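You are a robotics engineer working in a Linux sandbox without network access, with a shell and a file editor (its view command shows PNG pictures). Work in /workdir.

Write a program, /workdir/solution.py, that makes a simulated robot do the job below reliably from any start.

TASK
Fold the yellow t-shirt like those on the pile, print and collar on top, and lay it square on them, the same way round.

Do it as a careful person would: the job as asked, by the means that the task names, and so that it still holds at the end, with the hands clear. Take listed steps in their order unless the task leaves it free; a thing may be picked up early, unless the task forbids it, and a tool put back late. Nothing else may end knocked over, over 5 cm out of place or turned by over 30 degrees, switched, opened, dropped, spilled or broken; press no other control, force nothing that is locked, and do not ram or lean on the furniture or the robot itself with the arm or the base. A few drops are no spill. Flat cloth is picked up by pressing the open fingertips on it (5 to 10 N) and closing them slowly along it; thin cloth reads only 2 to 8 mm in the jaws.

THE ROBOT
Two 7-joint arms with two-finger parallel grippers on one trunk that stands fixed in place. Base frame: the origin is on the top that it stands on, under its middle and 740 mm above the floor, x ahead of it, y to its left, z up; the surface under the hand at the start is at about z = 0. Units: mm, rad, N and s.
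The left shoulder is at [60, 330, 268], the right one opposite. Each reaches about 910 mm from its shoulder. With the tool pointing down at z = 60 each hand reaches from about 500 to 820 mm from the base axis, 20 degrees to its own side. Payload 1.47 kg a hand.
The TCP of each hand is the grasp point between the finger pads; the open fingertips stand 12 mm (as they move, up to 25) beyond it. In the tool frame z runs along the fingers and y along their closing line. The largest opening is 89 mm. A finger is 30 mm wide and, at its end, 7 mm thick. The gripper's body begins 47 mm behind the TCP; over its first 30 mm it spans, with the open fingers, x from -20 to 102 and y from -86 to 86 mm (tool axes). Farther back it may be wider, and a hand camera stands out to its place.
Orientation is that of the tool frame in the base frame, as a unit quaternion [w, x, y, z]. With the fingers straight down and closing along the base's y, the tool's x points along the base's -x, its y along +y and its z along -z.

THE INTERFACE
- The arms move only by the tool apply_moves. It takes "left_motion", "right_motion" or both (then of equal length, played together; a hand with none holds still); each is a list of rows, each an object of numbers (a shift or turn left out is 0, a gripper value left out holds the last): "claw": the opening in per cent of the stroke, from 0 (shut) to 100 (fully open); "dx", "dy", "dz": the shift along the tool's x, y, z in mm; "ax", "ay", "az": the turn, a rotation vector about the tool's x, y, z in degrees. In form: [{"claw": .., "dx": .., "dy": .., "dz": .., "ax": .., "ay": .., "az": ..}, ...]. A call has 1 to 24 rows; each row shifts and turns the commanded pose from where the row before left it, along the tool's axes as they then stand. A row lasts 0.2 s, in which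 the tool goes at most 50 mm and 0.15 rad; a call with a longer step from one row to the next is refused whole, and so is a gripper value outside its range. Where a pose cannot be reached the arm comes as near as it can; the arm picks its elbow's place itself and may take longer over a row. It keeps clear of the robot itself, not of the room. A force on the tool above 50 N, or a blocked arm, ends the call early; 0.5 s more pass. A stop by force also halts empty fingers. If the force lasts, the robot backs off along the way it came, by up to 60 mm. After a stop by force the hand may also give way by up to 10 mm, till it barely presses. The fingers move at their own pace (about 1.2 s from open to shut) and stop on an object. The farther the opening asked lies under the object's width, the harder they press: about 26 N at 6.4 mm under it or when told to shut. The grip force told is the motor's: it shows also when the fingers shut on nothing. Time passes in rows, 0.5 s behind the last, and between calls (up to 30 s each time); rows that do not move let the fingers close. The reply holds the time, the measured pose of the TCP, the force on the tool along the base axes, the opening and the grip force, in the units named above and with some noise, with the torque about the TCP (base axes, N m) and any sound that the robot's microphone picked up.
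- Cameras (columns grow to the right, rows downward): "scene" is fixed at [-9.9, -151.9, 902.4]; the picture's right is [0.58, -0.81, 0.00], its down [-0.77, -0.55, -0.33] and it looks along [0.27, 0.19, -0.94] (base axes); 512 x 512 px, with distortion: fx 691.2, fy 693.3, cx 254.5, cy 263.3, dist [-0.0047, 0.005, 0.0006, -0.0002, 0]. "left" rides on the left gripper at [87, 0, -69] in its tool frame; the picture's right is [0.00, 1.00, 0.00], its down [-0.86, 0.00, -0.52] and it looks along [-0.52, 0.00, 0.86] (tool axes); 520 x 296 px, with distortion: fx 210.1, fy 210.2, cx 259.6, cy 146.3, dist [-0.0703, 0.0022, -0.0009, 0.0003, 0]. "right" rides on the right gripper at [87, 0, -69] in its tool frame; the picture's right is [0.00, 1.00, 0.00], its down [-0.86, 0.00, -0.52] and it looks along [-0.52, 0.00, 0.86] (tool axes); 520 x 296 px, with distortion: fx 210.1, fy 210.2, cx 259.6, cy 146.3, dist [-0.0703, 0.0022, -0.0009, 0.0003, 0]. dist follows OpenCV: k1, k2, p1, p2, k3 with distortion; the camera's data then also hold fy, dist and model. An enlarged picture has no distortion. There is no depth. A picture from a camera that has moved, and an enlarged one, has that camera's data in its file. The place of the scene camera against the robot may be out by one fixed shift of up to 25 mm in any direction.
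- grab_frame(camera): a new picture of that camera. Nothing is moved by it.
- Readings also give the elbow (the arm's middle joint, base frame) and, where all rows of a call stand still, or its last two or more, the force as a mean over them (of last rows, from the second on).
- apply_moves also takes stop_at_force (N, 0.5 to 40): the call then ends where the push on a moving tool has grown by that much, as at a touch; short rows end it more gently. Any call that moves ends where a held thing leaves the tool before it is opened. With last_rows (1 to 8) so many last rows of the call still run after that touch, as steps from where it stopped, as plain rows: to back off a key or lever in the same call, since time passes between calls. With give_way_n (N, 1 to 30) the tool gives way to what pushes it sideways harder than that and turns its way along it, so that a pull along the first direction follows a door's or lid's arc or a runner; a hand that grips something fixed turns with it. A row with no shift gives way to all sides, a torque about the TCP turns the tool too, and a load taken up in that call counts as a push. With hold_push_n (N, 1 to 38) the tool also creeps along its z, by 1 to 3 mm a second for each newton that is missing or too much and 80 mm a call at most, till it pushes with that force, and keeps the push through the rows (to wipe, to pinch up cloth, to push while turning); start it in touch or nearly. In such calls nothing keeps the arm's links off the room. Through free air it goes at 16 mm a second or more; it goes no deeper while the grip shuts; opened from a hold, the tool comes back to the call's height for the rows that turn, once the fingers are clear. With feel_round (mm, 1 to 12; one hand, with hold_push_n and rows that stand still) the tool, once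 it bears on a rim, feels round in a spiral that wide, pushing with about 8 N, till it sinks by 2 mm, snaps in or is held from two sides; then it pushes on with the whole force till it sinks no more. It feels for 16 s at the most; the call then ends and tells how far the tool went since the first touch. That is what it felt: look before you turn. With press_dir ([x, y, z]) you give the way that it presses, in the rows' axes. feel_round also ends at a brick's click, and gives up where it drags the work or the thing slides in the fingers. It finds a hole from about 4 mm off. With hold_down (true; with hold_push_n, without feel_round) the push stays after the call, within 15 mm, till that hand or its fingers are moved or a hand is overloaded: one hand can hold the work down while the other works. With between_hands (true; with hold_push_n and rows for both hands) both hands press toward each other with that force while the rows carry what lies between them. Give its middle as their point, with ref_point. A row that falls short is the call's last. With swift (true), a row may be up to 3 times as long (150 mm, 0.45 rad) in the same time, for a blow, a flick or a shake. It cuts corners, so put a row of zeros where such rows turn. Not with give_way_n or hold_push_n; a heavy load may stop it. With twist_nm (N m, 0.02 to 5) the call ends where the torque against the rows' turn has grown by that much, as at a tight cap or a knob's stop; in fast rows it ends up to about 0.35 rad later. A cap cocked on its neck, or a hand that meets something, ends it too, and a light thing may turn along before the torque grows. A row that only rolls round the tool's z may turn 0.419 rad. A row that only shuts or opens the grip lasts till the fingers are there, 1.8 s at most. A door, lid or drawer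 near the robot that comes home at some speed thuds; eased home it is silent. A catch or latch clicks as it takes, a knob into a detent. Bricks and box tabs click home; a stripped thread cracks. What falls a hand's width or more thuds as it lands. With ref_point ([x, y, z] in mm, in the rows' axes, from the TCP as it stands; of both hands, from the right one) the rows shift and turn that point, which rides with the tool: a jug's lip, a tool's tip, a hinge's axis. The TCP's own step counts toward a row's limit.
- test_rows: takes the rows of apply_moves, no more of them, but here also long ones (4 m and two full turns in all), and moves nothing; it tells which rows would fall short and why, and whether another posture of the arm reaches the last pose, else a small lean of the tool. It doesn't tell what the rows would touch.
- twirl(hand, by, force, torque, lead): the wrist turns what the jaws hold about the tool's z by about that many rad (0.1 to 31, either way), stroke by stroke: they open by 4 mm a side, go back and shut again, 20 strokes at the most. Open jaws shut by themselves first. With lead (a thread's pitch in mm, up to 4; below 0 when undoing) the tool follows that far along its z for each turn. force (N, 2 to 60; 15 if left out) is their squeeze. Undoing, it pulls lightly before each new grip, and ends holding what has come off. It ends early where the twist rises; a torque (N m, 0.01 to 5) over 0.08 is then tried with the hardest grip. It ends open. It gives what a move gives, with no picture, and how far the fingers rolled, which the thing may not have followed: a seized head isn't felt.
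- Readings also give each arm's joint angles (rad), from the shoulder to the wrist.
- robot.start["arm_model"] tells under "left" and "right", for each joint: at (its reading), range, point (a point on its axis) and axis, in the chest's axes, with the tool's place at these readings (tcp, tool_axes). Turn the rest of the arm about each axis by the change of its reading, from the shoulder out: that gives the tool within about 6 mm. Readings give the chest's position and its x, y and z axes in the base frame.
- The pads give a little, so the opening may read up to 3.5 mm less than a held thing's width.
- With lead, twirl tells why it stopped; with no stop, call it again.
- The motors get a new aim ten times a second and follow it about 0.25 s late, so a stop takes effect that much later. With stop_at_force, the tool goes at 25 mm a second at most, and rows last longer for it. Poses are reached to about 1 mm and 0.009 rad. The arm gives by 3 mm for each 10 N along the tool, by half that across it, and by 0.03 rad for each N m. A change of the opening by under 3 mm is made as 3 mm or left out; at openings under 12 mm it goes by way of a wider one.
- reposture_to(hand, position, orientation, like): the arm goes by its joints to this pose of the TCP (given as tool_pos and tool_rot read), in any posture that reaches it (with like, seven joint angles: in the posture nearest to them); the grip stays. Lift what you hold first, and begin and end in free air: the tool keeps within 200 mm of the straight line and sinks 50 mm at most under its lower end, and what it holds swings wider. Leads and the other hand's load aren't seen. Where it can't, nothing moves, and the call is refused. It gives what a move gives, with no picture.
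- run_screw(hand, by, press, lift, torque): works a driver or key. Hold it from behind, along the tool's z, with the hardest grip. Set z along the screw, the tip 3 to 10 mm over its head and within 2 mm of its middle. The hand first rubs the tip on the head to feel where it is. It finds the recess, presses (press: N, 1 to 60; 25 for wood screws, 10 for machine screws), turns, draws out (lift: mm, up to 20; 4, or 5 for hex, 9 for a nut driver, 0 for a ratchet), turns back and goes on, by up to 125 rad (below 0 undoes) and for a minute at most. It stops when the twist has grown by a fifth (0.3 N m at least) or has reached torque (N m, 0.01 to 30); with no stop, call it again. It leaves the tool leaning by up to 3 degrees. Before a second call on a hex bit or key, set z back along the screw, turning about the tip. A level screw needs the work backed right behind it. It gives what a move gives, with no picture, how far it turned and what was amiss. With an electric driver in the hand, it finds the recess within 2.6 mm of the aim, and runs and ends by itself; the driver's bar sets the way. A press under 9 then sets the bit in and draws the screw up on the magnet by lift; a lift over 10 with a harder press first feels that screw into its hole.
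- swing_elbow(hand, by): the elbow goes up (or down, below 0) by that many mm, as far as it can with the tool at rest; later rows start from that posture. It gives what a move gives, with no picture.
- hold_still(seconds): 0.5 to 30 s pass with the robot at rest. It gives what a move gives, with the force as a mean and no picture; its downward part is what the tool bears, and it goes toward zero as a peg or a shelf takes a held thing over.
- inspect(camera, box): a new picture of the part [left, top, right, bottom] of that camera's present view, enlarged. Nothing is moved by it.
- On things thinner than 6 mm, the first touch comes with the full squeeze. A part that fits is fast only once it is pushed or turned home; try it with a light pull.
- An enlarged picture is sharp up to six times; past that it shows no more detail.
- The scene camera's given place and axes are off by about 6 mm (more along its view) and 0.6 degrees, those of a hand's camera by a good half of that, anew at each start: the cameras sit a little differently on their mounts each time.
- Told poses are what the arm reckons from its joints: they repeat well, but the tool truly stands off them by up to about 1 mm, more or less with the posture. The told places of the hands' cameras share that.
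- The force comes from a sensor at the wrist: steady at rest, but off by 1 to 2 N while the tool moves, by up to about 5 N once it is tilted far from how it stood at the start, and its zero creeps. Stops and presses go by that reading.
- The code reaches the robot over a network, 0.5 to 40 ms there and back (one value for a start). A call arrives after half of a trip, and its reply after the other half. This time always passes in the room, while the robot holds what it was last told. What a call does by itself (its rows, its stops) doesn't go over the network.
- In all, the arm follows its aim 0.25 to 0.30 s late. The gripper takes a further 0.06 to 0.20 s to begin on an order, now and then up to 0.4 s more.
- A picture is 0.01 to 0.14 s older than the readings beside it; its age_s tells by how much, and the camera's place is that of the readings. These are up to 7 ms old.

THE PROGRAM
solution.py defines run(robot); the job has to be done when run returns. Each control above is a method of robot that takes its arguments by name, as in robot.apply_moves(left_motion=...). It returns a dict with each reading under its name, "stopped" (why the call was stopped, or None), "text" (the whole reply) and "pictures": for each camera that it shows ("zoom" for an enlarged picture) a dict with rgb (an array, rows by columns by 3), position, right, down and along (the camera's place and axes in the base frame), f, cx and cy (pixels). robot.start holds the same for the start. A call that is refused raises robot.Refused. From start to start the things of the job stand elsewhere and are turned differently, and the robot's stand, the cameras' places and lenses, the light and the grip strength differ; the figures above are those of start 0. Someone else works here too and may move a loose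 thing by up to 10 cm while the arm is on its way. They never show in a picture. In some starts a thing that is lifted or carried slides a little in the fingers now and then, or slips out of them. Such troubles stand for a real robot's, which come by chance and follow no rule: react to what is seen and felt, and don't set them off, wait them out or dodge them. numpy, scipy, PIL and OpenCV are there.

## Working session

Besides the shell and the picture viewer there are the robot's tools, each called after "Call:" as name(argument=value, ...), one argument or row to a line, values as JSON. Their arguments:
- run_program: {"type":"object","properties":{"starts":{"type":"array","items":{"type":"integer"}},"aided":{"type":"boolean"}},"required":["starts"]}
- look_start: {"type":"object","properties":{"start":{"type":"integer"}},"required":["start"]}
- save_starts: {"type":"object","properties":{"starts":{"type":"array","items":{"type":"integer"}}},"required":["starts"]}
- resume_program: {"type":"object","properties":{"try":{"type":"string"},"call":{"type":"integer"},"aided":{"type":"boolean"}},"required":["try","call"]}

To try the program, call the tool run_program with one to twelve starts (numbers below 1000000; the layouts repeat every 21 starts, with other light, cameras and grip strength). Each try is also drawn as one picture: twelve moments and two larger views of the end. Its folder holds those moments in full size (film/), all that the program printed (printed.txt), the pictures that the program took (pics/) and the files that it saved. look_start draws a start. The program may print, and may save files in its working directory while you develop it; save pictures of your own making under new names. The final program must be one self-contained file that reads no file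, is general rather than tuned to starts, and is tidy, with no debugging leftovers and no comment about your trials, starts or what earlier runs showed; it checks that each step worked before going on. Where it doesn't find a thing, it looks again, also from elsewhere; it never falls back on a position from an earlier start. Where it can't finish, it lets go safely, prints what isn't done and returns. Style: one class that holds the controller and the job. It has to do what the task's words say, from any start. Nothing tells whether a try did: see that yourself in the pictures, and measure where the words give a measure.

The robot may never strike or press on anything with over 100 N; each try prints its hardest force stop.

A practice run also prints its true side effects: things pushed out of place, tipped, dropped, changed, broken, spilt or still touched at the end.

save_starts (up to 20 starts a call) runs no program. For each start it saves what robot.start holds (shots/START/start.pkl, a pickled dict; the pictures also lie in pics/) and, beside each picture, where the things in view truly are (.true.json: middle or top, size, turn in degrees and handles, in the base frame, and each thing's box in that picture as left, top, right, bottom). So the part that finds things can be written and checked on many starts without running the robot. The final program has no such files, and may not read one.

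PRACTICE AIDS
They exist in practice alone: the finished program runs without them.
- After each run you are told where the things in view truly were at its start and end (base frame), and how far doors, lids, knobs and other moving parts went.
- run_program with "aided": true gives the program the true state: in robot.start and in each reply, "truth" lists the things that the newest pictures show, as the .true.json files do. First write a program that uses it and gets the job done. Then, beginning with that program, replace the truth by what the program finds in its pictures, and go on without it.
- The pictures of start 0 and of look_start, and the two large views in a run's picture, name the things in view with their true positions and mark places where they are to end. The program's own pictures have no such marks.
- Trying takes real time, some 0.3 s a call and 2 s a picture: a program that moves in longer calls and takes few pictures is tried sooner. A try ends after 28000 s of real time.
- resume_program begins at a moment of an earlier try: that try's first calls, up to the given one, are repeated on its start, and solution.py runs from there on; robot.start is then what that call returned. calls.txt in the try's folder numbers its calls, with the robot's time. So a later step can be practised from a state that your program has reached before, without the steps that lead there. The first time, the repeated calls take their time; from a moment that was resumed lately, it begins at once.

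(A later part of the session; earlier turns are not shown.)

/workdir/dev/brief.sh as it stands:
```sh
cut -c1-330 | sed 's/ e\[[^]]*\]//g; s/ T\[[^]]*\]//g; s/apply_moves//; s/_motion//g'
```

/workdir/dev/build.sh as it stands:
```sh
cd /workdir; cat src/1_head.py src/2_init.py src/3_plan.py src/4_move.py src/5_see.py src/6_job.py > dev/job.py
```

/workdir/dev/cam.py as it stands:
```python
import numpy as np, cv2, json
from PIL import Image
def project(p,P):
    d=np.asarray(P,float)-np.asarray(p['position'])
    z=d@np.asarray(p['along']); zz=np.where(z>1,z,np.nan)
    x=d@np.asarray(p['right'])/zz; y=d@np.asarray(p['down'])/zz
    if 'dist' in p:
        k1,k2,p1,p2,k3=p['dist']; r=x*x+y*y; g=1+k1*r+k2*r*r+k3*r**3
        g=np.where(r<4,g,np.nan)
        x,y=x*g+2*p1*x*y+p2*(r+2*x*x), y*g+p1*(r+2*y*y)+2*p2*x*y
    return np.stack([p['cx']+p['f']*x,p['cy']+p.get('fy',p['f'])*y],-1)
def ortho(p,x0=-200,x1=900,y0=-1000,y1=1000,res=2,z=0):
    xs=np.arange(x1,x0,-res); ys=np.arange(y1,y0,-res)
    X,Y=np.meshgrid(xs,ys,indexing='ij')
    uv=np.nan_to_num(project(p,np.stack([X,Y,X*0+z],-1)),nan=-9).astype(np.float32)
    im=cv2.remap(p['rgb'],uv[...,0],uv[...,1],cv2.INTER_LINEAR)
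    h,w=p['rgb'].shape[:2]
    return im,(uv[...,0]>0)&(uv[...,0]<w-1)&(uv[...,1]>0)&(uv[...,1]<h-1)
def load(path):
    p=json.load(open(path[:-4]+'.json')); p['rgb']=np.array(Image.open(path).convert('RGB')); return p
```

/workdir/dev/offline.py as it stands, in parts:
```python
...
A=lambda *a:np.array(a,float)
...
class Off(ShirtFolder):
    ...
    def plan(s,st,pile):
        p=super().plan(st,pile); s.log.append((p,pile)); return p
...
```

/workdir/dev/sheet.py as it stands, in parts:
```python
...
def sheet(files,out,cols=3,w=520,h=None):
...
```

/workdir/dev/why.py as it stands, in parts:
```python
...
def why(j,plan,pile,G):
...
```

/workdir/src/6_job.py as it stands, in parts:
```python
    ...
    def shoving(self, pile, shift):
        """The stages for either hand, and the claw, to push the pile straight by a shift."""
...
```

```bash
cd /workdir; cat runs/038_start4/log.txt; ls runs/038_start4; python3 dev/snaps.py 038 box=160,560,-350,450 res=1.5
```

```text
[4s t=243 c131] > see_shirt
[15s t=249 c136]   true [[389, -244, 9], [317, -247, 19], [342, 42, 32], [445, 24, 36]] neck [383.0, 161.0, 2.0] 0.52
[15s t=249 c136]   area 75012 print 0
[15s t=249 c136] strip [81. 81. 82. 90. 93. 96. 95. 93. 92. 92. 91. 90.] [84. 89. 91. 90. 89. 89. 90. 89. 91. 92. 93. 95.]
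[15s t=249 c136] > halve Lie(origin=array([ 354.3, -251.5]), axis=array([0., 1.]))
[16s t=249 c136]   plan 18/0.34
[16s t=249 c136]   plan 10/0.22
[16s t=249 c136] > pinch 42 [-0. -1.]
[73s t=260 c141]   grip [3.6, 6.0]
[256s t=269 c144] > see_shirt
[268s t=276 c149]   true [[387, -247, 10], [319, -247, 12], [302, -146, 9], [414, -140, 10]] neck [367.0, -253.0, 13.0] 0.25
[268s t=276 c149]   area 35848 print 5172
[268s t=276 c149] > stack Lie(origin=array([365.1, -54.6]), axis=array([-0., -1.]))
[268s t=276 c149] picks [184.6 -77.  184.6  69. ] 207.76721208108503
[268s t=276 c149] > check_pile
[273s t=279 c152]   true [[387, -247, 10], [319, -247, 12], [302, -146, 9], [414, -140, 10]] neck [367.0, -253.0, 13.0] 0.25
[273s t=279 c152]   pile Pile(centre=array([348.4, 314.3]), collar=np.float64(-178.78112483024597), length=np.float64(213.11775155192498), width=np.float64(179.46579321475605), top=np.float64(52.74505605671181)) 564 [-782.  698.]
[274s t=279 c152]   plan 15/0.05
[275s t=279 c152]   plan 15/0.05
[275s t=279 c152] > pinch 46 [0. 1.] 2.6
[341s t=293 c157]   grip [4.8, 6.9]
[642s t=322 c177]   true [[278, 282, 73], [297, 351, 72], [367, 369, 71], [379, 260, 70]] neck [255.0, 308.0, 64.0] 0.28
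[654s t=332 c183]   true [[278, 282, 73], [297, 351, 72], [367, 369, 71], [379, 260, 70]] neck [255.0, 308.0, 64.0] 0.28
calls.txt
film
film.png
log.txt
moves.txt
pics
printed.txt
snap_136.pkl
snap_149.pkl
snap_152.pkl
snap_177.pkl
snap_183.pkl
solution.py
state_131.pkl
state_144.pkl
state_149.pkl
```

View /workdir/tmp/a.png

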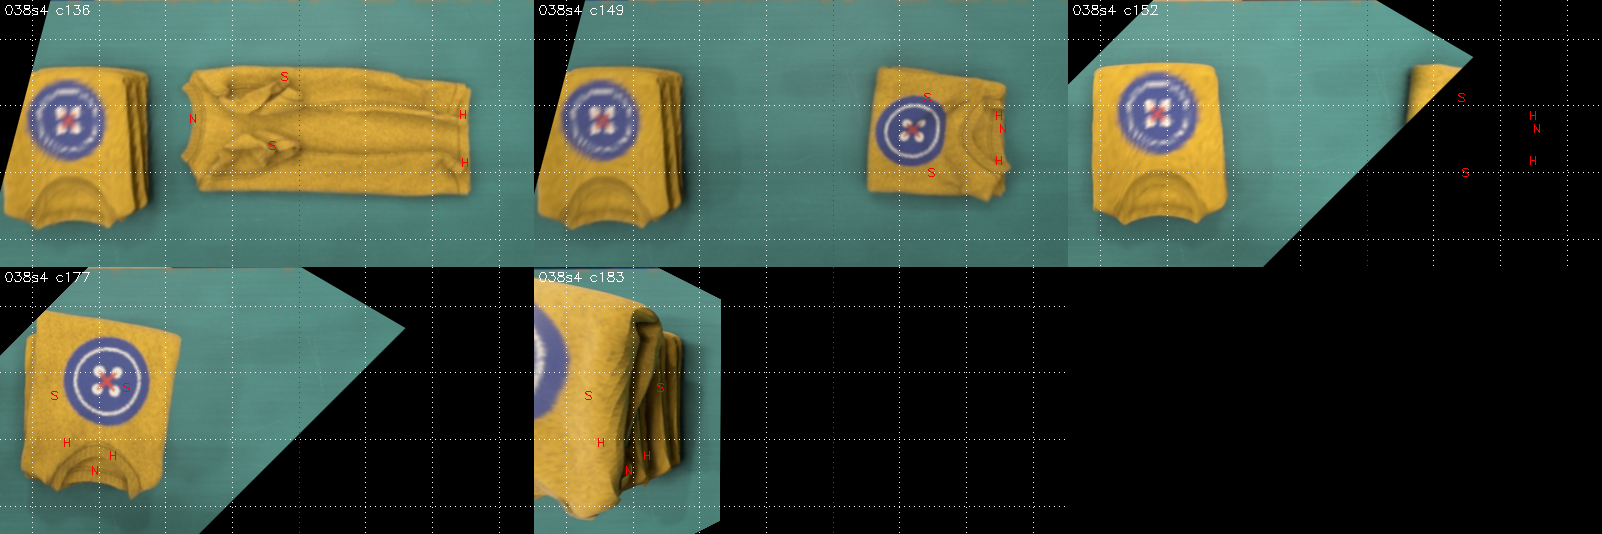

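```bash
cd /workdir; cat runs/0[23]*/moves.txt | grep -o ' o[0-9.]* ' | tr -d ' o' | awk '$1<9{printf "%.1f\n",int($1*4)/4}' | sort -n | uniq -c | tr '\n' ';'; echo; grep -h -o "\['.*'\]$" runs/0*/moves.txt | cut -c1-200 | sort | uniq -c | sort -rn | head -20; cat runs/026_start4/log.txt | grep -v true | cut -c1-160 | head -60
```

```text
     10 0.0;      2 0.8;     14 2.0;     25 2.2;     41 2.5;     46 3.2;     38 3.5;     40 3.8;     51 4.5;     32 4.8;     17 5.0;      7 5.5;     12 6.0;     14 6.2;      2 6.8;      1 7.0;      1 8.0;
     10 ['left hand out of reach, approached as far as the arm can: row 1']
      4 ['right hand out of reach, approached as far as the arm can: row 1']
      1 ['the left upper arm leant on something, up to 51 N', 'stops so far: 1', 'stopped (left hand): the arm was blocked (upper arm on something outside); the commanded pose is now the measured one']
      1 ['the left forearm leant on something, up to 60 N', 'hardest press of base, trunk or arm so far: 60 N', 'stops so far: 2', 'stopped in row 1 (left hand): the arm was blocked (forearm on something outs
      1 ['the left forearm leant on something, up to 41 N', 'hardest press of base, trunk or arm so far: 37 N', 'stops so far: 1', 'stopped (left hand): the arm was blocked (forearm on something outside); the
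      1 ['the left forearm leant on something, up to 37 N', 'hardest press of base, trunk or arm so far: 37 N']
[1s t=147 c72] > see_shirt
[11s t=154 c77]   area 103556 print 0
[11s t=154 c77] > lay_out [array([ 208., -218.]), array([198.,  60.])] False
[13s t=154 c77]   plan 7/0.02
[13s t=154 c77] > pinch
[42s t=166 c82]   grip [3.3, 3.3]
[75s t=170 c85] after glide [[384, -196, 446], [398, 67, 466], [393, 88, 129], [388, -279, 156]] [433.0, -91.0, 75.0] [array([ 383.,   51.,  455., -133.,    0.,
[104s t=174 c88] after glide [[486, 200, 445], [225, 215, 467], [199, 220, 129], [566, 203, 163]] [392.0, 240.0, 78.0] [array([237., 203., 455., -45.,   0.,   0
[117s t=176 c91] still [[486, 200, 444], [226, 215, 467], [204, 214, 129], [563, 171, 165]] [392.0, 228.0, 77.0] [array([237., 203., 455., -45.,   0.,   0.]), a
[167s t=183 c95] after glide [[484, -244, 8], [225, -224, 27], [205, 48, 1], [553, 12, 2]] [383.0, 160.0, 2.0] [array([ 237., -237.,   16.,  -45.,    0.,    0.]
[183s t=187 c97] > see_shirt
[194s t=194 c102]   area 128840 print 0
```

```bash
cd /workdir; bash dev/build.sh; (timeout 550 python3 dev/offline.py 0 1 2 3 5 6 7 8 9 10 > tmp/o1.txt 2>&1 &  timeout 550 python3 dev/offline.py 11 12 13 14 15 16 17 18 19 20 > tmp/o2.txt 2>&1; wait); cat tmp/o1.txt tmp/o2.txt | cut -c1-420
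```

```text
== 0 work [360.  -0.] trail:0/0.00 trail:0/0.00 trail:0/0.00 spread:1/0.00 spread2:2/0.08 spread2:2/0.08 lay:9/0.07 lay:9/0.07 
 flip:10/0.03 fold:5/0.04 fold:3/0.03 halve:10/0.04 stack [ 265. -425.]:23/0.47,23/0.47
   left strain 0.01 at [ 157 -283  302  -86    0  -12] q [-1.32  0.63 -0.    0.88 -0.21  1.67  0.17] short 0 rear -18 front 264
   right strain 0.47 at [ 214 -355  302  -81   19  -16] q [-0.4  -0.71 -0.    2.35  0.13  1.93  1.  ] short 0 rear -142 front 355
   gap 19 [44, 13, 0] [ 148 -336  246 -110  -24  -24] [ 132 -487  246  -96    0    0]
   12s
MISHAP there is no place for the pile within reach of both hands
MISHAP the arms cannot reach
MISHAP the arms cannot reach
MISHAP the arms cannot reach
MISHAP there is no place for the pile within reach of both hands
== 1 bring [204. -80.]:27/0.40,206/4.27,127/1.53,35/0.40,443/29.42,130/1.53,32/0.40,765/60.23,130/1.53,41/0.40,183/2.43,128/1.53 work [360.   301.89] trail:5/0.25,2/0.00 trail:0/0.00 trail:0/0.00 spread:0/0.00 spread2:2/0.04 spread2:0/0.00 lay:2437/76.93
   left strain 0.06 at [215 296 191 142 -24  12] q [-0.19 -0.64 -0.    2.62 -0.01  1.62 -2.72] short 0 rear -131 front 386
   right strain 76.93 at [504 502  30  60 -48   0] q [ 1.08  1.55  0.    0.4  -0.08  0.35  0.09] short 51 rear -18 front 510
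   gap 28 [43, 8, 8] [215 378 106 138 -24  12] [504 378 106  71 -33  -9]
   lay:18/0.27 
 flip:2460/76.93,2073/82.31
   left strain 0.06 at [215 296 191 142 -24  12] q [-0.19 -0.64 -0.    2.62 -0.01  1.62 -2.72] short 0 rear -131 front 386
   right strain 76.93 at [504 502  30  60 -48   0] q [ 1.08  1.55  0.    0.4  -0.08  0.35  0.09] short 51 rear -18 front 510
   gap 15 [7, 0, 7] [504 498  33 -45   0   0] [213 498  33  76 -32  10]
   fold:4/0.04 fold:3/0.05 halve:1529/60.69,89/2.46
   left strain 0.00 at [435 163 103   0   0 -12] q [-0.33 -0.09 -0.    2.48 -0.31  0.71 -0.1 ] short 0 rear -18 front 546
   right strain 2.46 at [285 516  24  39 -36  20] q [ 1.32  1.47  0.    0.51 -0.09  0.46  0.57] short 0 rear -18 front 344
   gap 24 [4, 11, 15] [435 135  51   0   0  -6] [285 135  51   0 -12   0]
   stack [204. -80.]:3688/280.16,27/0.40,206/4.27,127/1.53,35/0.40,443/29.42,130/1.53,32/0.40,765/60.23,130/1.53,41/0.40,183/2.43,128/1.53 29s
== 2 work [360.   0.] trail:2/0.00 trail:0/0.00 trail:0/0.00 spread:3/0.25 spread2:2/0.10 spread2:2/0.09 lay:9/0.07 lay:9/0.07 
 flip:10/0.03 fold:3/0.03 fold:5/0.04 halve:21/0.47,9/0.02 stack [326. 318.]:77/2.45,16/0.05,0/0.00,33/0.77,5/0.03,0/0.00,16/0.04 15s
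== 3 work [360.   -43.76] trail:1/0.01 trail:1/0.00 trail:0/0.00 spread:1/0.00 spread2:1/0.00 spread2:2/0.01 lay:8/0.04 lay:8/0.04 
 flip:10/0.01 fold:6/0.12 fold:5/0.02 halve:25/0.10,9/0.01 stack [318. 348.]:20/0.06,20/0.06 13s
== 5 bring [383. 335.]:20/0.05,44/1.11,11/0.05,2/0.00,44/1.11,11/0.05 work [360.   -66.67] trail:0/0.00 trail:1/0.02 trail:0/0.00 spread:1/0.00 spread2:1/0.00 spread2:2/0.00 lay:9/0.06 lay:7/0.06 
 flip:10/0.01,16/0.18 fold:10/0.27 fold:5/0.04 halve:26/0.11,9/0.01 stack [383. 335.]:20/0.03,20/0.03 15s
== 6 work [360.   0.] trail:2/0.03 trail:0/0.00 trail:0/0.00 spread:3/0.25 spread2:2/0.10 spread2:2/0.09 lay:9/0.07 lay:9/0.07 
 flip:10/0.03 fold:3/0.03 fold:5/0.04 halve:21/0.47,9/0.02 stack [375. 368.]:499/13.04,19/0.05,42/1.10,12663/313.97,19/0.05,17/0.44,4/0.20,17/0.44,29740/2089.99,19/0.04 16s
== 7 work [360.   -37.98] trail:1/0.00 trail:1/0.00 trail:0/0.00 spread:1/0.00 spread2:1/0.02 spread2:2/0.00 lay:8/0.03 lay:7/0.03 
 flip:11/0.07,14/0.17 fold:6/0.09 fold:5/0.02 halve:22/0.47,9/0.04 stack [326. 321.]:16/0.01,16/0.01 13s
== 8 bring [ 362. -342.]:20/0.40,1/0.04,0/0.01,1/0.04 work [360.    57.44] trail:2/0.01 trail:0/0.00 trail:1/0.01 spread:1/0.00 spread2:2/0.01 spread2:1/0.00 lay:9/0.05 lay:7/0.05 
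 flip:10/0.01,15/0.17 fold:5/0.02 fold:7/0.11 halve:12/0.02,12/0.49 stack [ 362. -342.]:17/0.26,17/0.26 15s
MISHAP there is no place for the pile within reach of both hands
== 9 work [360.   0.] trail:4/0.10 trail:0/0.00 trail:0/0.00 spread:3/0.25 spread2:2/0.10 spread2:2/0.09 lay:9/0.07 lay:9/0.07 
 flip:10/0.03 fold:3/0.03 fold:5/0.04 halve:21/0.47,9/0.02 stack [290. 692.]:9130/189.76,15/0.05,0/0.00,501/46.32,2315/91.63,17/0.07,0/0.00,619/58.41,2311/91.84,16/0.05,0/0.00,428/39.32,2304/91.63,21/0.05,0/0.00,931/89.10,2330/92.44,18/0.05,0/0.00,692/65.48,2310/91.84,23/0.05,0/0.00,1028/98.54,2327/92.44,14/0.05,0/0.00,256/21.82,2228/87.94,15/0.05,0/0.00,218/18.35,2205/87.94 25s
== 10 bring [356. 316.]:14/0.05,0/0.00,2/0.07,0/0.00 work [360.   -60.72] trail:2/0.00 trail:1/0.00 trail:0/0.00 spread:1/0.00 spread2:1/0.00 spread2:2/0.01 lay:9/0.06 lay:7/0.06 
 flip:11/0.06,15/0.15 fold:8/0.15 fold:5/0.01 halve:25/0.07,10/0.01 stack [356. 316.]:14/0.03,14/0.03 17s
== 11 work [360.   -32.89] trail:1/0.00 trail:1/0.00 trail:0/0.00 spread:1/0.00 spread2:1/0.00 spread2:1/0.00 lay:9/0.04 lay:7/0.02 
 flip:11/0.04,13/0.16 fold:6/0.11 fold:5/0.02 halve:22/0.13,10/0.04 stack [364. 349.]:14/0.06,14/0.06 15s
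== 12 work [360.  -0.] trail:0/0.00 trail:0/0.00 trail:0/0.00 spread:1/0.00 spread2:2/0.08 spread2:2/0.08 lay:9/0.07 lay:9/0.07 
 flip:10/0.03 fold:5/0.04 fold:3/0.03 halve:10/0.04 stack [ 287. -416.]:15/0.16,15/0.16 13s
MISHAP there is no place for the pile within reach of both hands
== 13 work [330.   0.] trail:3/0.08 trail:0/0.00 trail:0/0.00 spread:0/0.00 spread2:0/0.00 spread2:0/0.00 lay:9/0.07 lay:8/0.07 
 flip:10/0.00,15/0.34 fold:5/0.06 fold:6/0.02 halve:27/1.17,9/0.24 stack [213. 640.]:7151/623.85,15/0.07,0/0.00,68/2.69,106/2.83,16/0.06,0/0.00,76/3.02,111/2.84,18/0.05,0/0.00,96/4.01,118/2.96,17/0.05,0/0.00,87/3.93,109/2.84,16/0.09,0/0.00,69/2.69,105/2.83,22/0.13,0/0.00,110/5.15,116/2.96,20/0.10,0/0.00,103/5.29,109/2.84,25/0.06,0/0.00,88/3.46,116/2.96 28s
== 14 work [345.   0.] trail:1/0.01 trail:0/0.00 trail:0/0.00 spread:0/0.00 spread2:1/0.00 spread2:1/0.00 lay:9/0.07 lay:8/0.07 
 flip:10/0.01 fold:4/0.04 fold:6/0.02 halve:18/0.15,10/0.27 stack [296. 491.]:21/0.05,21/0.05 13s
== 15 work [277.   0.] trail:1/0.00 trail:0/0.00 trail:0/0.00 spread:0/0.00 spread2:0/0.00 spread2:0/0.00 lay:10/0.07 lay:8/0.07 
 flip:11/0.01,19/0.48 fold:11/0.14 fold:6/0.02 halve:19/0.12,9/0.05 stack [290. 512.]:27/0.12,27/0.12 14s
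== 16 work [360.   0.] trail:1/0.00 trail:0/0.00 trail:0/0.00 spread:3/0.25 spread2:2/0.10 spread2:2/0.09 lay:9/0.07 lay:9/0.07 
 flip:10/0.03 fold:3/0.03 fold:5/0.04 halve:21/0.47,9/0.02 stack [268. 455.]:31/0.47,31/0.47
   left strain 0.02 at [252 534 137  79   3 -15] q [ 1.02 -0.66  0.    2.84 -0.33  0.94 -0.19] short 1 rear -74 front 295
   right strain 0.47 at [158 397  88  77  -5  25] q [ 1.29  1.11  0.    0.73  0.48  1.28 -0.23] short 0 rear -18 front 319
   gap 24 [5, 8, 6] [ 284 -196   45    0    0    0] [ 435 -196   45    7   12    6]
   12s
== 17 work [360.   0.] trail:0/0.00 trail:0/0.00 trail:0/0.00 spread:3/0.27 spread2:2/0.08 spread2:2/0.10 lay:9/0.07 lay:9/0.07 
 flip:10/0.03 fold:3/0.03 fold:5/0.04 halve:21/0.47,9/0.02 stack [277. 402.]:21/0.10,21/0.10 12s
== 18 work [360.   0.] trail:0/0.00 trail:0/0.00 trail:0/0.00 spread:1/0.00 spread2:1/0.00 spread2:1/0.00 lay:8/0.06 lay:9/0.06 
 flip:10/0.03 fold:3/0.03 fold:5/0.04 halve:21/0.47,9/0.02 stack [328. 388.]:18/0.07,18/0.07 12s
== 19 bring [287. 339.]:18/0.08,0/0.00,0/0.00,0/0.00 work [277.   -32.55] trail:0/0.00 trail:0/0.00 trail:1/0.04 spread:1/0.04 spread2:0/0.00 spread2:1/0.00 lay:9/0.02 lay:8/0.02 
 flip:19/0.13,29/0.82 fold:24/0.53
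   right strain 0.53 at [ 125 -232    0   75   24    0] q [ 1.11 -0.36  0.    3.08 -0.11  0.83 -0.11] short 0 rear -26 front 205
   left strain 0.44 at [95 95  0 75  0  0] q [-1.42 -0.29 -0.    3.07  0.    0.37 -2.73] short 0 rear -18 front 160
   gap 93 [9, 8, 8] [113  95  36  90 -12  12] [ 137 -232   24   90   24   24]
   fold:6/0.01 halve:27/0.19,12/0.18 stack [287. 339.]:20/0.09,20/0.09 15s
MISHAP there is no place for the pile within reach of both hands
MISHAP the arms cannot reach
MISHAP the arms cannot reach
MISHAP the arms cannot reach
MISHAP there is no place for the pile within reach of both hands
== 20 bring [263.  88.]:20/0.06,0/0.00,94/3.37,206/0.70,18/0.05,0/0.00,100/4.66,323/1.74,20/0.05,0/0.00,122/4.95,251/1.53,18/0.05,0/0.00,96/3.37,419/6.02,20/0.10,0/0.00,120/4.95,414/1.91,17/0.05,0/0.00,99/4.66,693/10.27,16/0.05,0/0.00,95/3.37,986/22.12,18/0.05,0/0.00,118/4.95,1455/39.41 work [ 360.   -295.41] trail:3/0.06 trail:0/0.00 trail:0/0.00 spread:0/0.00 spread2:0/0.00 spread2:2/0.03 lay:1892/61.72
   left strain 61.72 at [ 504 -496   30  -60  -48    0] q [-1.08  1.56 -0.    0.4   0.07  0.35 -0.08] short 46 rear -18 front 512
   right strain 0.02 at [ 215 -405   75 -150  -12  -12] q [-0.4  -0.6  -0.    2.94 -0.04  1.1   2.26] short 0 rear -114 front 342
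   gap 34 [36, 7, 8] [ 504 -257  225  -30  -12  -12] [ 215 -257  225 -135  -24  -12]
   lay:13/0.10 
 flip:1917/61.72,1792/72.43
   left strain 61.72 at [ 504 -496   30  -60  -48    0] q [-1.08  1.56 -0.    0.4   0.07  0.35 -0.08] short 46 rear -18 front 512
   right strain 0.02 at [ 215 -405   75   30   12   12] q [-0.4  -0.6  -0.    2.94 -0.04  1.1  -0.88] short 0 rear -114 front 342
   gap 15 [7, 7, 0] [ 213 -494   33  -76  -32  -10] [ 504 -494   33   45    0    0]
   fold:3/0.08 fold:3/0.00 halve:1178/47.07,62/1.23
   left strain 1.23 at [ 285 -525   24  -59  -48  -12] q [-1.31  1.42 -0.    0.71 -0.05  0.16 -0.12] short 1 rear -18 front 333
   right strain 0.00 at [ 435 -258  153    0   12   30] q [-0.12 -0.04 -0.    2.28  0.53  1.23 -0.33] short 0 rear -18 front 562
   gap 25 [6, 8, 6] [ 285 -192  119    0    0    0] [ 435 -192  119    0   12   18]
   stack [263.  88.]:88/3.10,20/0.06,0/0.00,94/3.37,206/0.70,18/0.05,0/0.00,100/4.66,323/1.74,20/0.05,0/0.00,122/4.95,251/1.53,18/0.05,0/0.00,96/3.37,419/6.02,20/0.10,0/0.00,120/4.95,414/1.91,17/0.05,0/0.00,99/4.66,693/10.27,16/0.05,0/0.00,95/3.37,986/22.12,18/0.05,0/0.00,118/4.95,1455/39.41 42s
```

```bash
cd /workdir; python3 - <<'E'
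import sys; sys.path.insert(0,'dev')
from sheet import sheet
sheet([f'shots/{n}/pics/000_scene.png' for n in (1,9,13,20,6,10)],'tmp/a.png',3,500)
E
cat dev/why.py; grep -n "shove\|bring" -A3 runs/034_start4/log.txt | cut -c1-220 | head -30; grep -v reposture runs/034_start4/moves.txt | bash dev/brief.sh | head -20
```

```text
import numpy as np
def why(j,plan,pile,G):
    RADII=G['RADII']; out=[]
    dense=j.subdivide(plan.paths,60); B={}
    for h,poses in dense.items():
        Q,S=j.upright_posture(h,poses); b=B[h]=j.balls(h,Q); st=j.strain(Q,b,S,pile); k=st.argmax()
        out.append(f"{h} strain {st[k]:.2f} at {poses[k].astype(int)} q {Q[k].round(2)} short {S[k]:.0f} rear {(b[k,:,0]-RADII).min():.0f} front {(b[k,:,0]+RADII).max():.0f}")
    if len(B)==2:
        g=np.linalg.norm(B['left'][:,:,None]-B['right'][:,None],axis=-1)-RADII[:,None]-RADII; k=np.unravel_index(g.argmin(),g.shape); out.append(f"gap {g.min():.0f} {list(map(int,k))} {dense['left'][k[0]].astype(int)} {dense['right'][k[0]].astype(int)}")
    return '\n   '.join(out)
10:[18s t=281 c153] > bring_pile
11-[19s t=281 c153]   plan 19/1.03
12-[20s t=281 c153]   plan 10/0.02
13-[20s t=281 c153]   plan 0/0.00
--
15:[20s t=281 c153] > shove Pile(centre=array([348.2, 314.7]), collar=np.float64(-178.78112471103668), length=np.float64(213.48800809065358), width=np.float64(180.1446182794809), top=np.float64(52.74505605671181)) [-1. 4
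16-[20s t=281 c153]   plan 0/0.00
17-[46s t=297 c159] > check_pile
18-[51s t=300 c162]   true [[404, 135, 9], [339, 150, 8], [346, 58, 26], [440, 37, 24]] neck [384.0, 161.0, 2.0] 0.28
[10s t=279 c148]  {'right': 1} l:[400, 440, 260, 0, 0, 0] F[-0.1, 0.5, 0.6] o31.5 q3=-0.0 r:[384, -38, 480, 0, -12, 0] F[-0.7, 0.0, -0.5] o88.5 q3=0.1  
[33s t=292 c156]  {'left': 1} l:[351, 170, 120, -89, 24, 0] F[-0.1, 0.1, 0.3] o88.8 q3=0.0 r:[400, -440, 260, 0, 0, 0] F[-1.1, -0.1, -0.5] o88.5 q3=-0.0  
[38s t=294 c157]  {'left': 6} l:[352, 188, -1, -89, 24, 0] F[-0.6, 0.3, 0.6] o88.8 q3=0.0 r:[400, -440, 260, 0, 0, 0] F[-1.1, -0.3, -0.5] o88.5 q3=-0.0  
[43s t=295 c158]  {'left': 5} l:[351, 255, 1, -89, 24, 0] F[0.2, -2.7, 4.2] o88.8 q3=-0.1 r:[400, -440, 260, 0, 0, 0] F[-0.8, -0.1, -0.5] o88.5 q3=-0.0  
[46s t=297 c159]  {'left': 7} l:[351, 207, 130, -89, 24, 0] F[0.1, 0.2, 0.2] o88.8 q3=0.0 r:[401, -439, 260, 0, 0, 0] F[-0.9, 0.0, -0.4] o88.5 q3=-0.0  
[64s t=310 c165]  {'left': 1, 'right': 1} l:[238, -32, 110, -3, 0, 0] F[-0.2, 0.9, 0.6] o36.0 q3=0.1 r:[488, -42, 110, -3, 0, 0] F[-0.6, -0.1, -0.2] o35.1 q3=0.0  
[69s t=311 c166]  {'left': 3, 'right': 3} l:[287, -33, 10, -3, 0, 0] F[0.2, 0.6, 1.1] o36.0 q3=0.0 r:[437, -39, 13, -2, 12, 0] F[-0.6, 0.3, 0.5] o35.1 q3=0.1  
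[97s t=313 c167]  {'left': 7, 'right': 7, 'hold_push_n': 7.0} l:[290, -18, 9, -3, -1, -1] F[-0.1, -1.4, 6.2] o8.1 q3=0.0 r:[439, -22, 9, -3, 12, 0] F[-0.7, -2.5, 7.6] o7.2 q3=0.1  
[180s t=318 c168]  {'left': 24, 'right': 24} l:[238, 289, 309, -54, 7, -18] F[0.0, 0.4, 0.2] o6.9 q3=-0.5 r:[324, 169, 306, -61, 12, 0] F[-0.8, -0.3, -0.5] o6.3 q3=0.1  
[208s t=321 c169]  {'left': 9, 'right': 9} l:[223, 438, 311, -89, -12, -12] F[0.2, -1.0, -0.4] o6.0 q3=-0.7 r:[219, 285, 306, -74, 12, 0] F[-0.8, 1.1, -0.3] o6.3 q3=0.2  
[221s t=322 c170] hold_still {'seconds': 1.0} l:[223, 438, 311, -89, -11, -12] F[0.3, -0.9, -0.3] o6.0 q3=-0.7 r:[220, 285, 306, -75, 12, 0] F[-0.6, 1.0, -0.6] o6.3 q3=0.2  
[232s t=323 c171]  {'left': 3, 'right': 3} l:[219, 439, 258, -90, -11, -4] F[0.1, -0.8, -0.2] o6.0 q3=-0.7 r:[217, 285, 253, -75, 12, 0] F[-0.9, 1.3, -0.3] o6.3 q3=0.2  
[249s t=325 c172]  {'left': 3, 'right': 3} l:[251, 439, 228, -90, -6, -5] F[0.0, -0.5, -0.1] o6.0 q3=-0.8 r:[249, 285, 222, -81, 12, 0] F[-0.8, 0.7, -0.7] o6.3 q3=0.2  
[276s t=326 c173]  {'left': 3, 'right': 3} l:[300, 440, 209, -90, 1, -13] F[0.4, -0.4, 0.1] o6.0 q3=-0.9 r:[298, 286, 204, -90, 12, 0] F[-0.7, 0.3, -0.6] o6.3 q3=0.1  
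[306s t=327 c174]  {'left': 3, 'right': 3} l:[346, 440, 171, -90, 1, -13] F[-0.1, -0.1, 0.0] o6.0 q3=-1.1 r:[344, 286, 167, -90, 12, -7] F[-1.1, 0.6, -1.0] o6.3 q3=0.2  
[390s t=332 c176]  {'left': 7, 'right': 7} l:[436, 439, 78, -90, 0, -24] F[-1.1, -0.8, 2.8] o5.7 q3=0.0 r:[433, 287, 78, -75, 24, -12] F[-1.5, 0.4, 1.1] o6.3 q3=0.3  
[412s t=334 c177]  {'left': 3, 'right': 3} l:[436, 440, 76, -90, 0, -24] F[0.2, 0.3, 0.7] o30.9 q3=0.0 r:[433, 285, 77, -75, 24, -12] F[-0.6, -0.4, -0.4] o31.5 q3=0.3  
[428s t=335 c178]  {'left': 5, 'right': 5} l:[473, 440, 176, -90, 0, -12] F[0.1, 0.2, 0.3] o30.9 q3=0.0 r:[471, 285, 175, -90, 24, 0] F[-1.0, -0.6, -0.8] o31.5 q3=0.1  
[438s t=342 c181]  {'left': 1} l:[320, 419, 360, -60, -12, 0] F[0.0, 0.1, 0.4] o88.8 q3=0.0 r:[400, -440, 260, 0, 0, 0] F[-1.0, -0.1, -0.4] o31.5 q3=-0.0  
[444s t=346 c185]  {'right': 1} l:[400, 440, 260, 0, 0, 0] F[0.2, 0.5, 0.5] o88.8 q3=-0.0 r:[400, -440, 260, 0, 0, 0] F[-0.9, 0.0, -0.5] o88.8 q3=-0.0  
```

View /workdir/tmp/a.png

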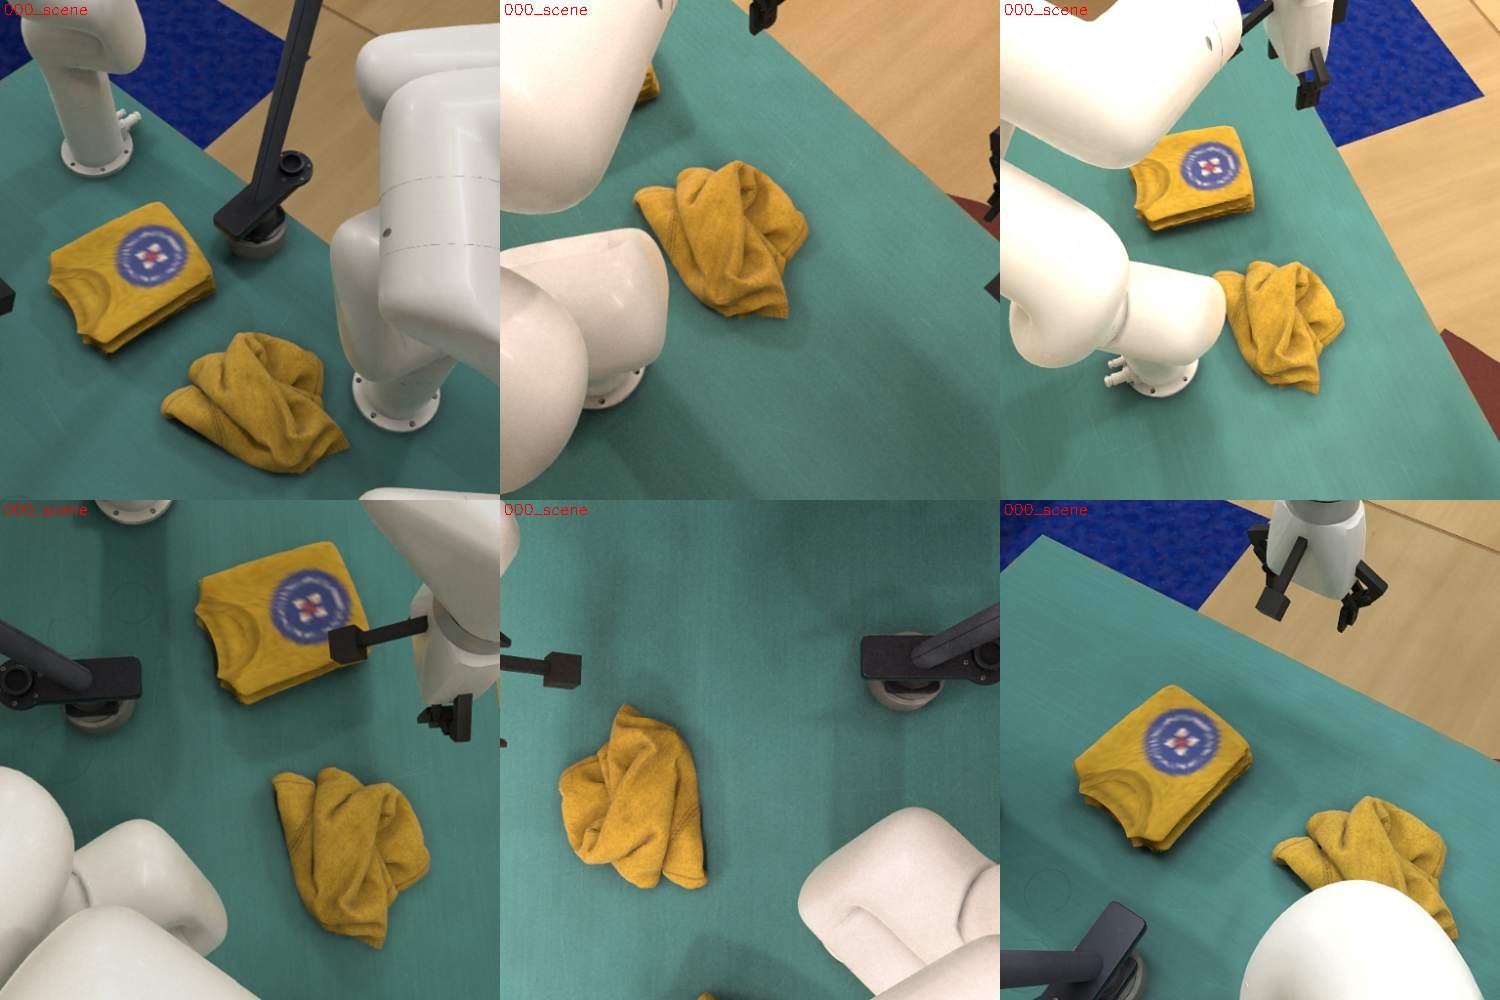

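```bash
cd /workdir; cat > tmp/t.py <<'E'
import sys; sys.path.insert(0,'dev')
from offline import *
from why import why
for k,goal in ((9,(380,340)),(13,(330,330)),(20,(330,330)),(1,(290,-330)),(6,(375,368))):
    j=Off(k); p=j.pile; sh=A(*goal)-p.centre; m=p._replace(centre=A(*goal))
    for name,a,b in (('go',p,sh),('back',m,-sh)):
        for st in j.shoving(a,b)[0]:
            pl=j.plan(st,None); pl=pl._replace(paths={h:np.vstack([q[h] for q in pl.paths]) for h in pl.paths[0]})
            if pl.strain<100: print(k,name,why(j,pl,None,vars(job)), [w[list(w)[0]].tip[:2].round() for w in st[1]])
E
python3 tmp/t.py
```

```text
9 go left strain 0.00 at [355 454   0  75  24   0] q [ 0.57  0.18  0.    2.49 -0.38  0.83 -0.43] short 0 rear -18 front 434 [array([266., 806.]), array([356., 454.])]
9 back left strain 19.82 at [326 530   0  75 -14   0] q [ 0.67 -0.03  0.    2.87  0.96  0.18 -1.58] short 26 rear -18 front 383 [array([404., 226.]), array([314., 578.])]
9 back right strain 89.16 at [314 577   0  75 -48   0] q [ 1.3   1.6   0.    0.4   0.03  0.31 -0.04] short 55 rear -18 front 348 [array([404., 226.]), array([314., 578.])]
13 go left strain 0.00 at [293 438  -1  83  24   0] q [ 0.65  0.01  0.    2.72 -0.44  0.75 -0.42] short 0 rear -18 front 363 [array([176., 749.]), array([293., 439.])]
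13 back left strain 3.07 at [245 501  25  83 -21   0] q [ 0.7  -0.5   0.    3.17  0.96  0.31 -1.65] short 8 rear -73 front 307 [array([367., 221.]), array([250., 531.])]
13 back right strain 2.81 at [249 531  -1  83 -48   0] q [ 1.36  1.51  0.    0.59  0.32  0.22 -0.38] short 5 rear -18 front 311 [array([367., 221.]), array([250., 531.])]
20 go left strain 0.00 at [303 214   2 -75  24   0] q [-0.63  0.06 -0.    2.65  0.36  0.8   0.38] short 0 rear -18 front 382 [array([236., -27.]), array([303., 215.])]
20 go right strain 7.17 at [251  26   2 105 -20   0] q [ 1.07  0.14  0.    2.62  1.11  0.27 -1.82] short 16 rear -18 front 326 [array([236., -27.]), array([303., 215.])]
20 back left strain 4.41 at [278 246 104 -84 -21   0] q [-0.01 -0.87 -0.    3.06 -0.46  0.96  1.73] short 2 rear -192 front 340 [array([357., 445.]), array([290., 203.])]
20 back right strain 1.85 at [349 472   2  90 -36   0] q [ 1.18  1.43  0.    0.56  0.41  0.6  -0.66] short 0 rear -18 front 416 [array([357., 445.]), array([290., 203.])]
1 go right strain 0.00 at [ 256 -212    5   76   24    0] q [ 0.74 -0.06  0.    2.77 -0.32  0.81 -0.32] short 0 rear -18 front 333 [array([170.,  37.]), array([ 256., -213.])]
1 go left strain 0.20 at [ 265 -176   67   76   24    0] q [-1.14  0.28 -0.    2.22 -0.71  0.4  -1.84] short 3 rear -18 front 342 [array([170.,  37.]), array([ 256., -213.])]
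1 back right strain 7.20 at [ 249 -230    5   76  -14    0] q [ 0.41 -0.54  0.    3.26  0.64  0.34 -1.52] short 11 rear -99 front 308 [array([ 324., -447.]), array([ 238., -197.])]
1 back left strain 1.19 at [ 313 -490  120  -89  -36    0] q [-1.23  1.22 -0.    0.63 -0.29  0.71  0.48] short 0 rear -18 front 378 [array([ 324., -447.]), array([ 238., -197.])]
6 go left strain 0.44 at [258 480  36 -29 -24   0] q [ 0.92 -0.44  0.    3.05 -0.77  0.62  2.08] short 2 rear -50 front 317 [array([128., 646.]), array([285., 465.])]
6 back left strain 0.18 at [503 248 120 -29  24   0] q [-0.24  0.38 -0.    1.76  0.11  1.4   0.22] short 0 rear -18 front 651 [array([465., 271.]), array([308., 452.])]
6 back right strain 1.31 at [489 256   5 136 -24   0] q [ 0.8   1.29  0.    0.61  0.44  1.27 -1.71] short 0 rear -18 front 619 [array([465., 271.]), array([308., 452.])]
```

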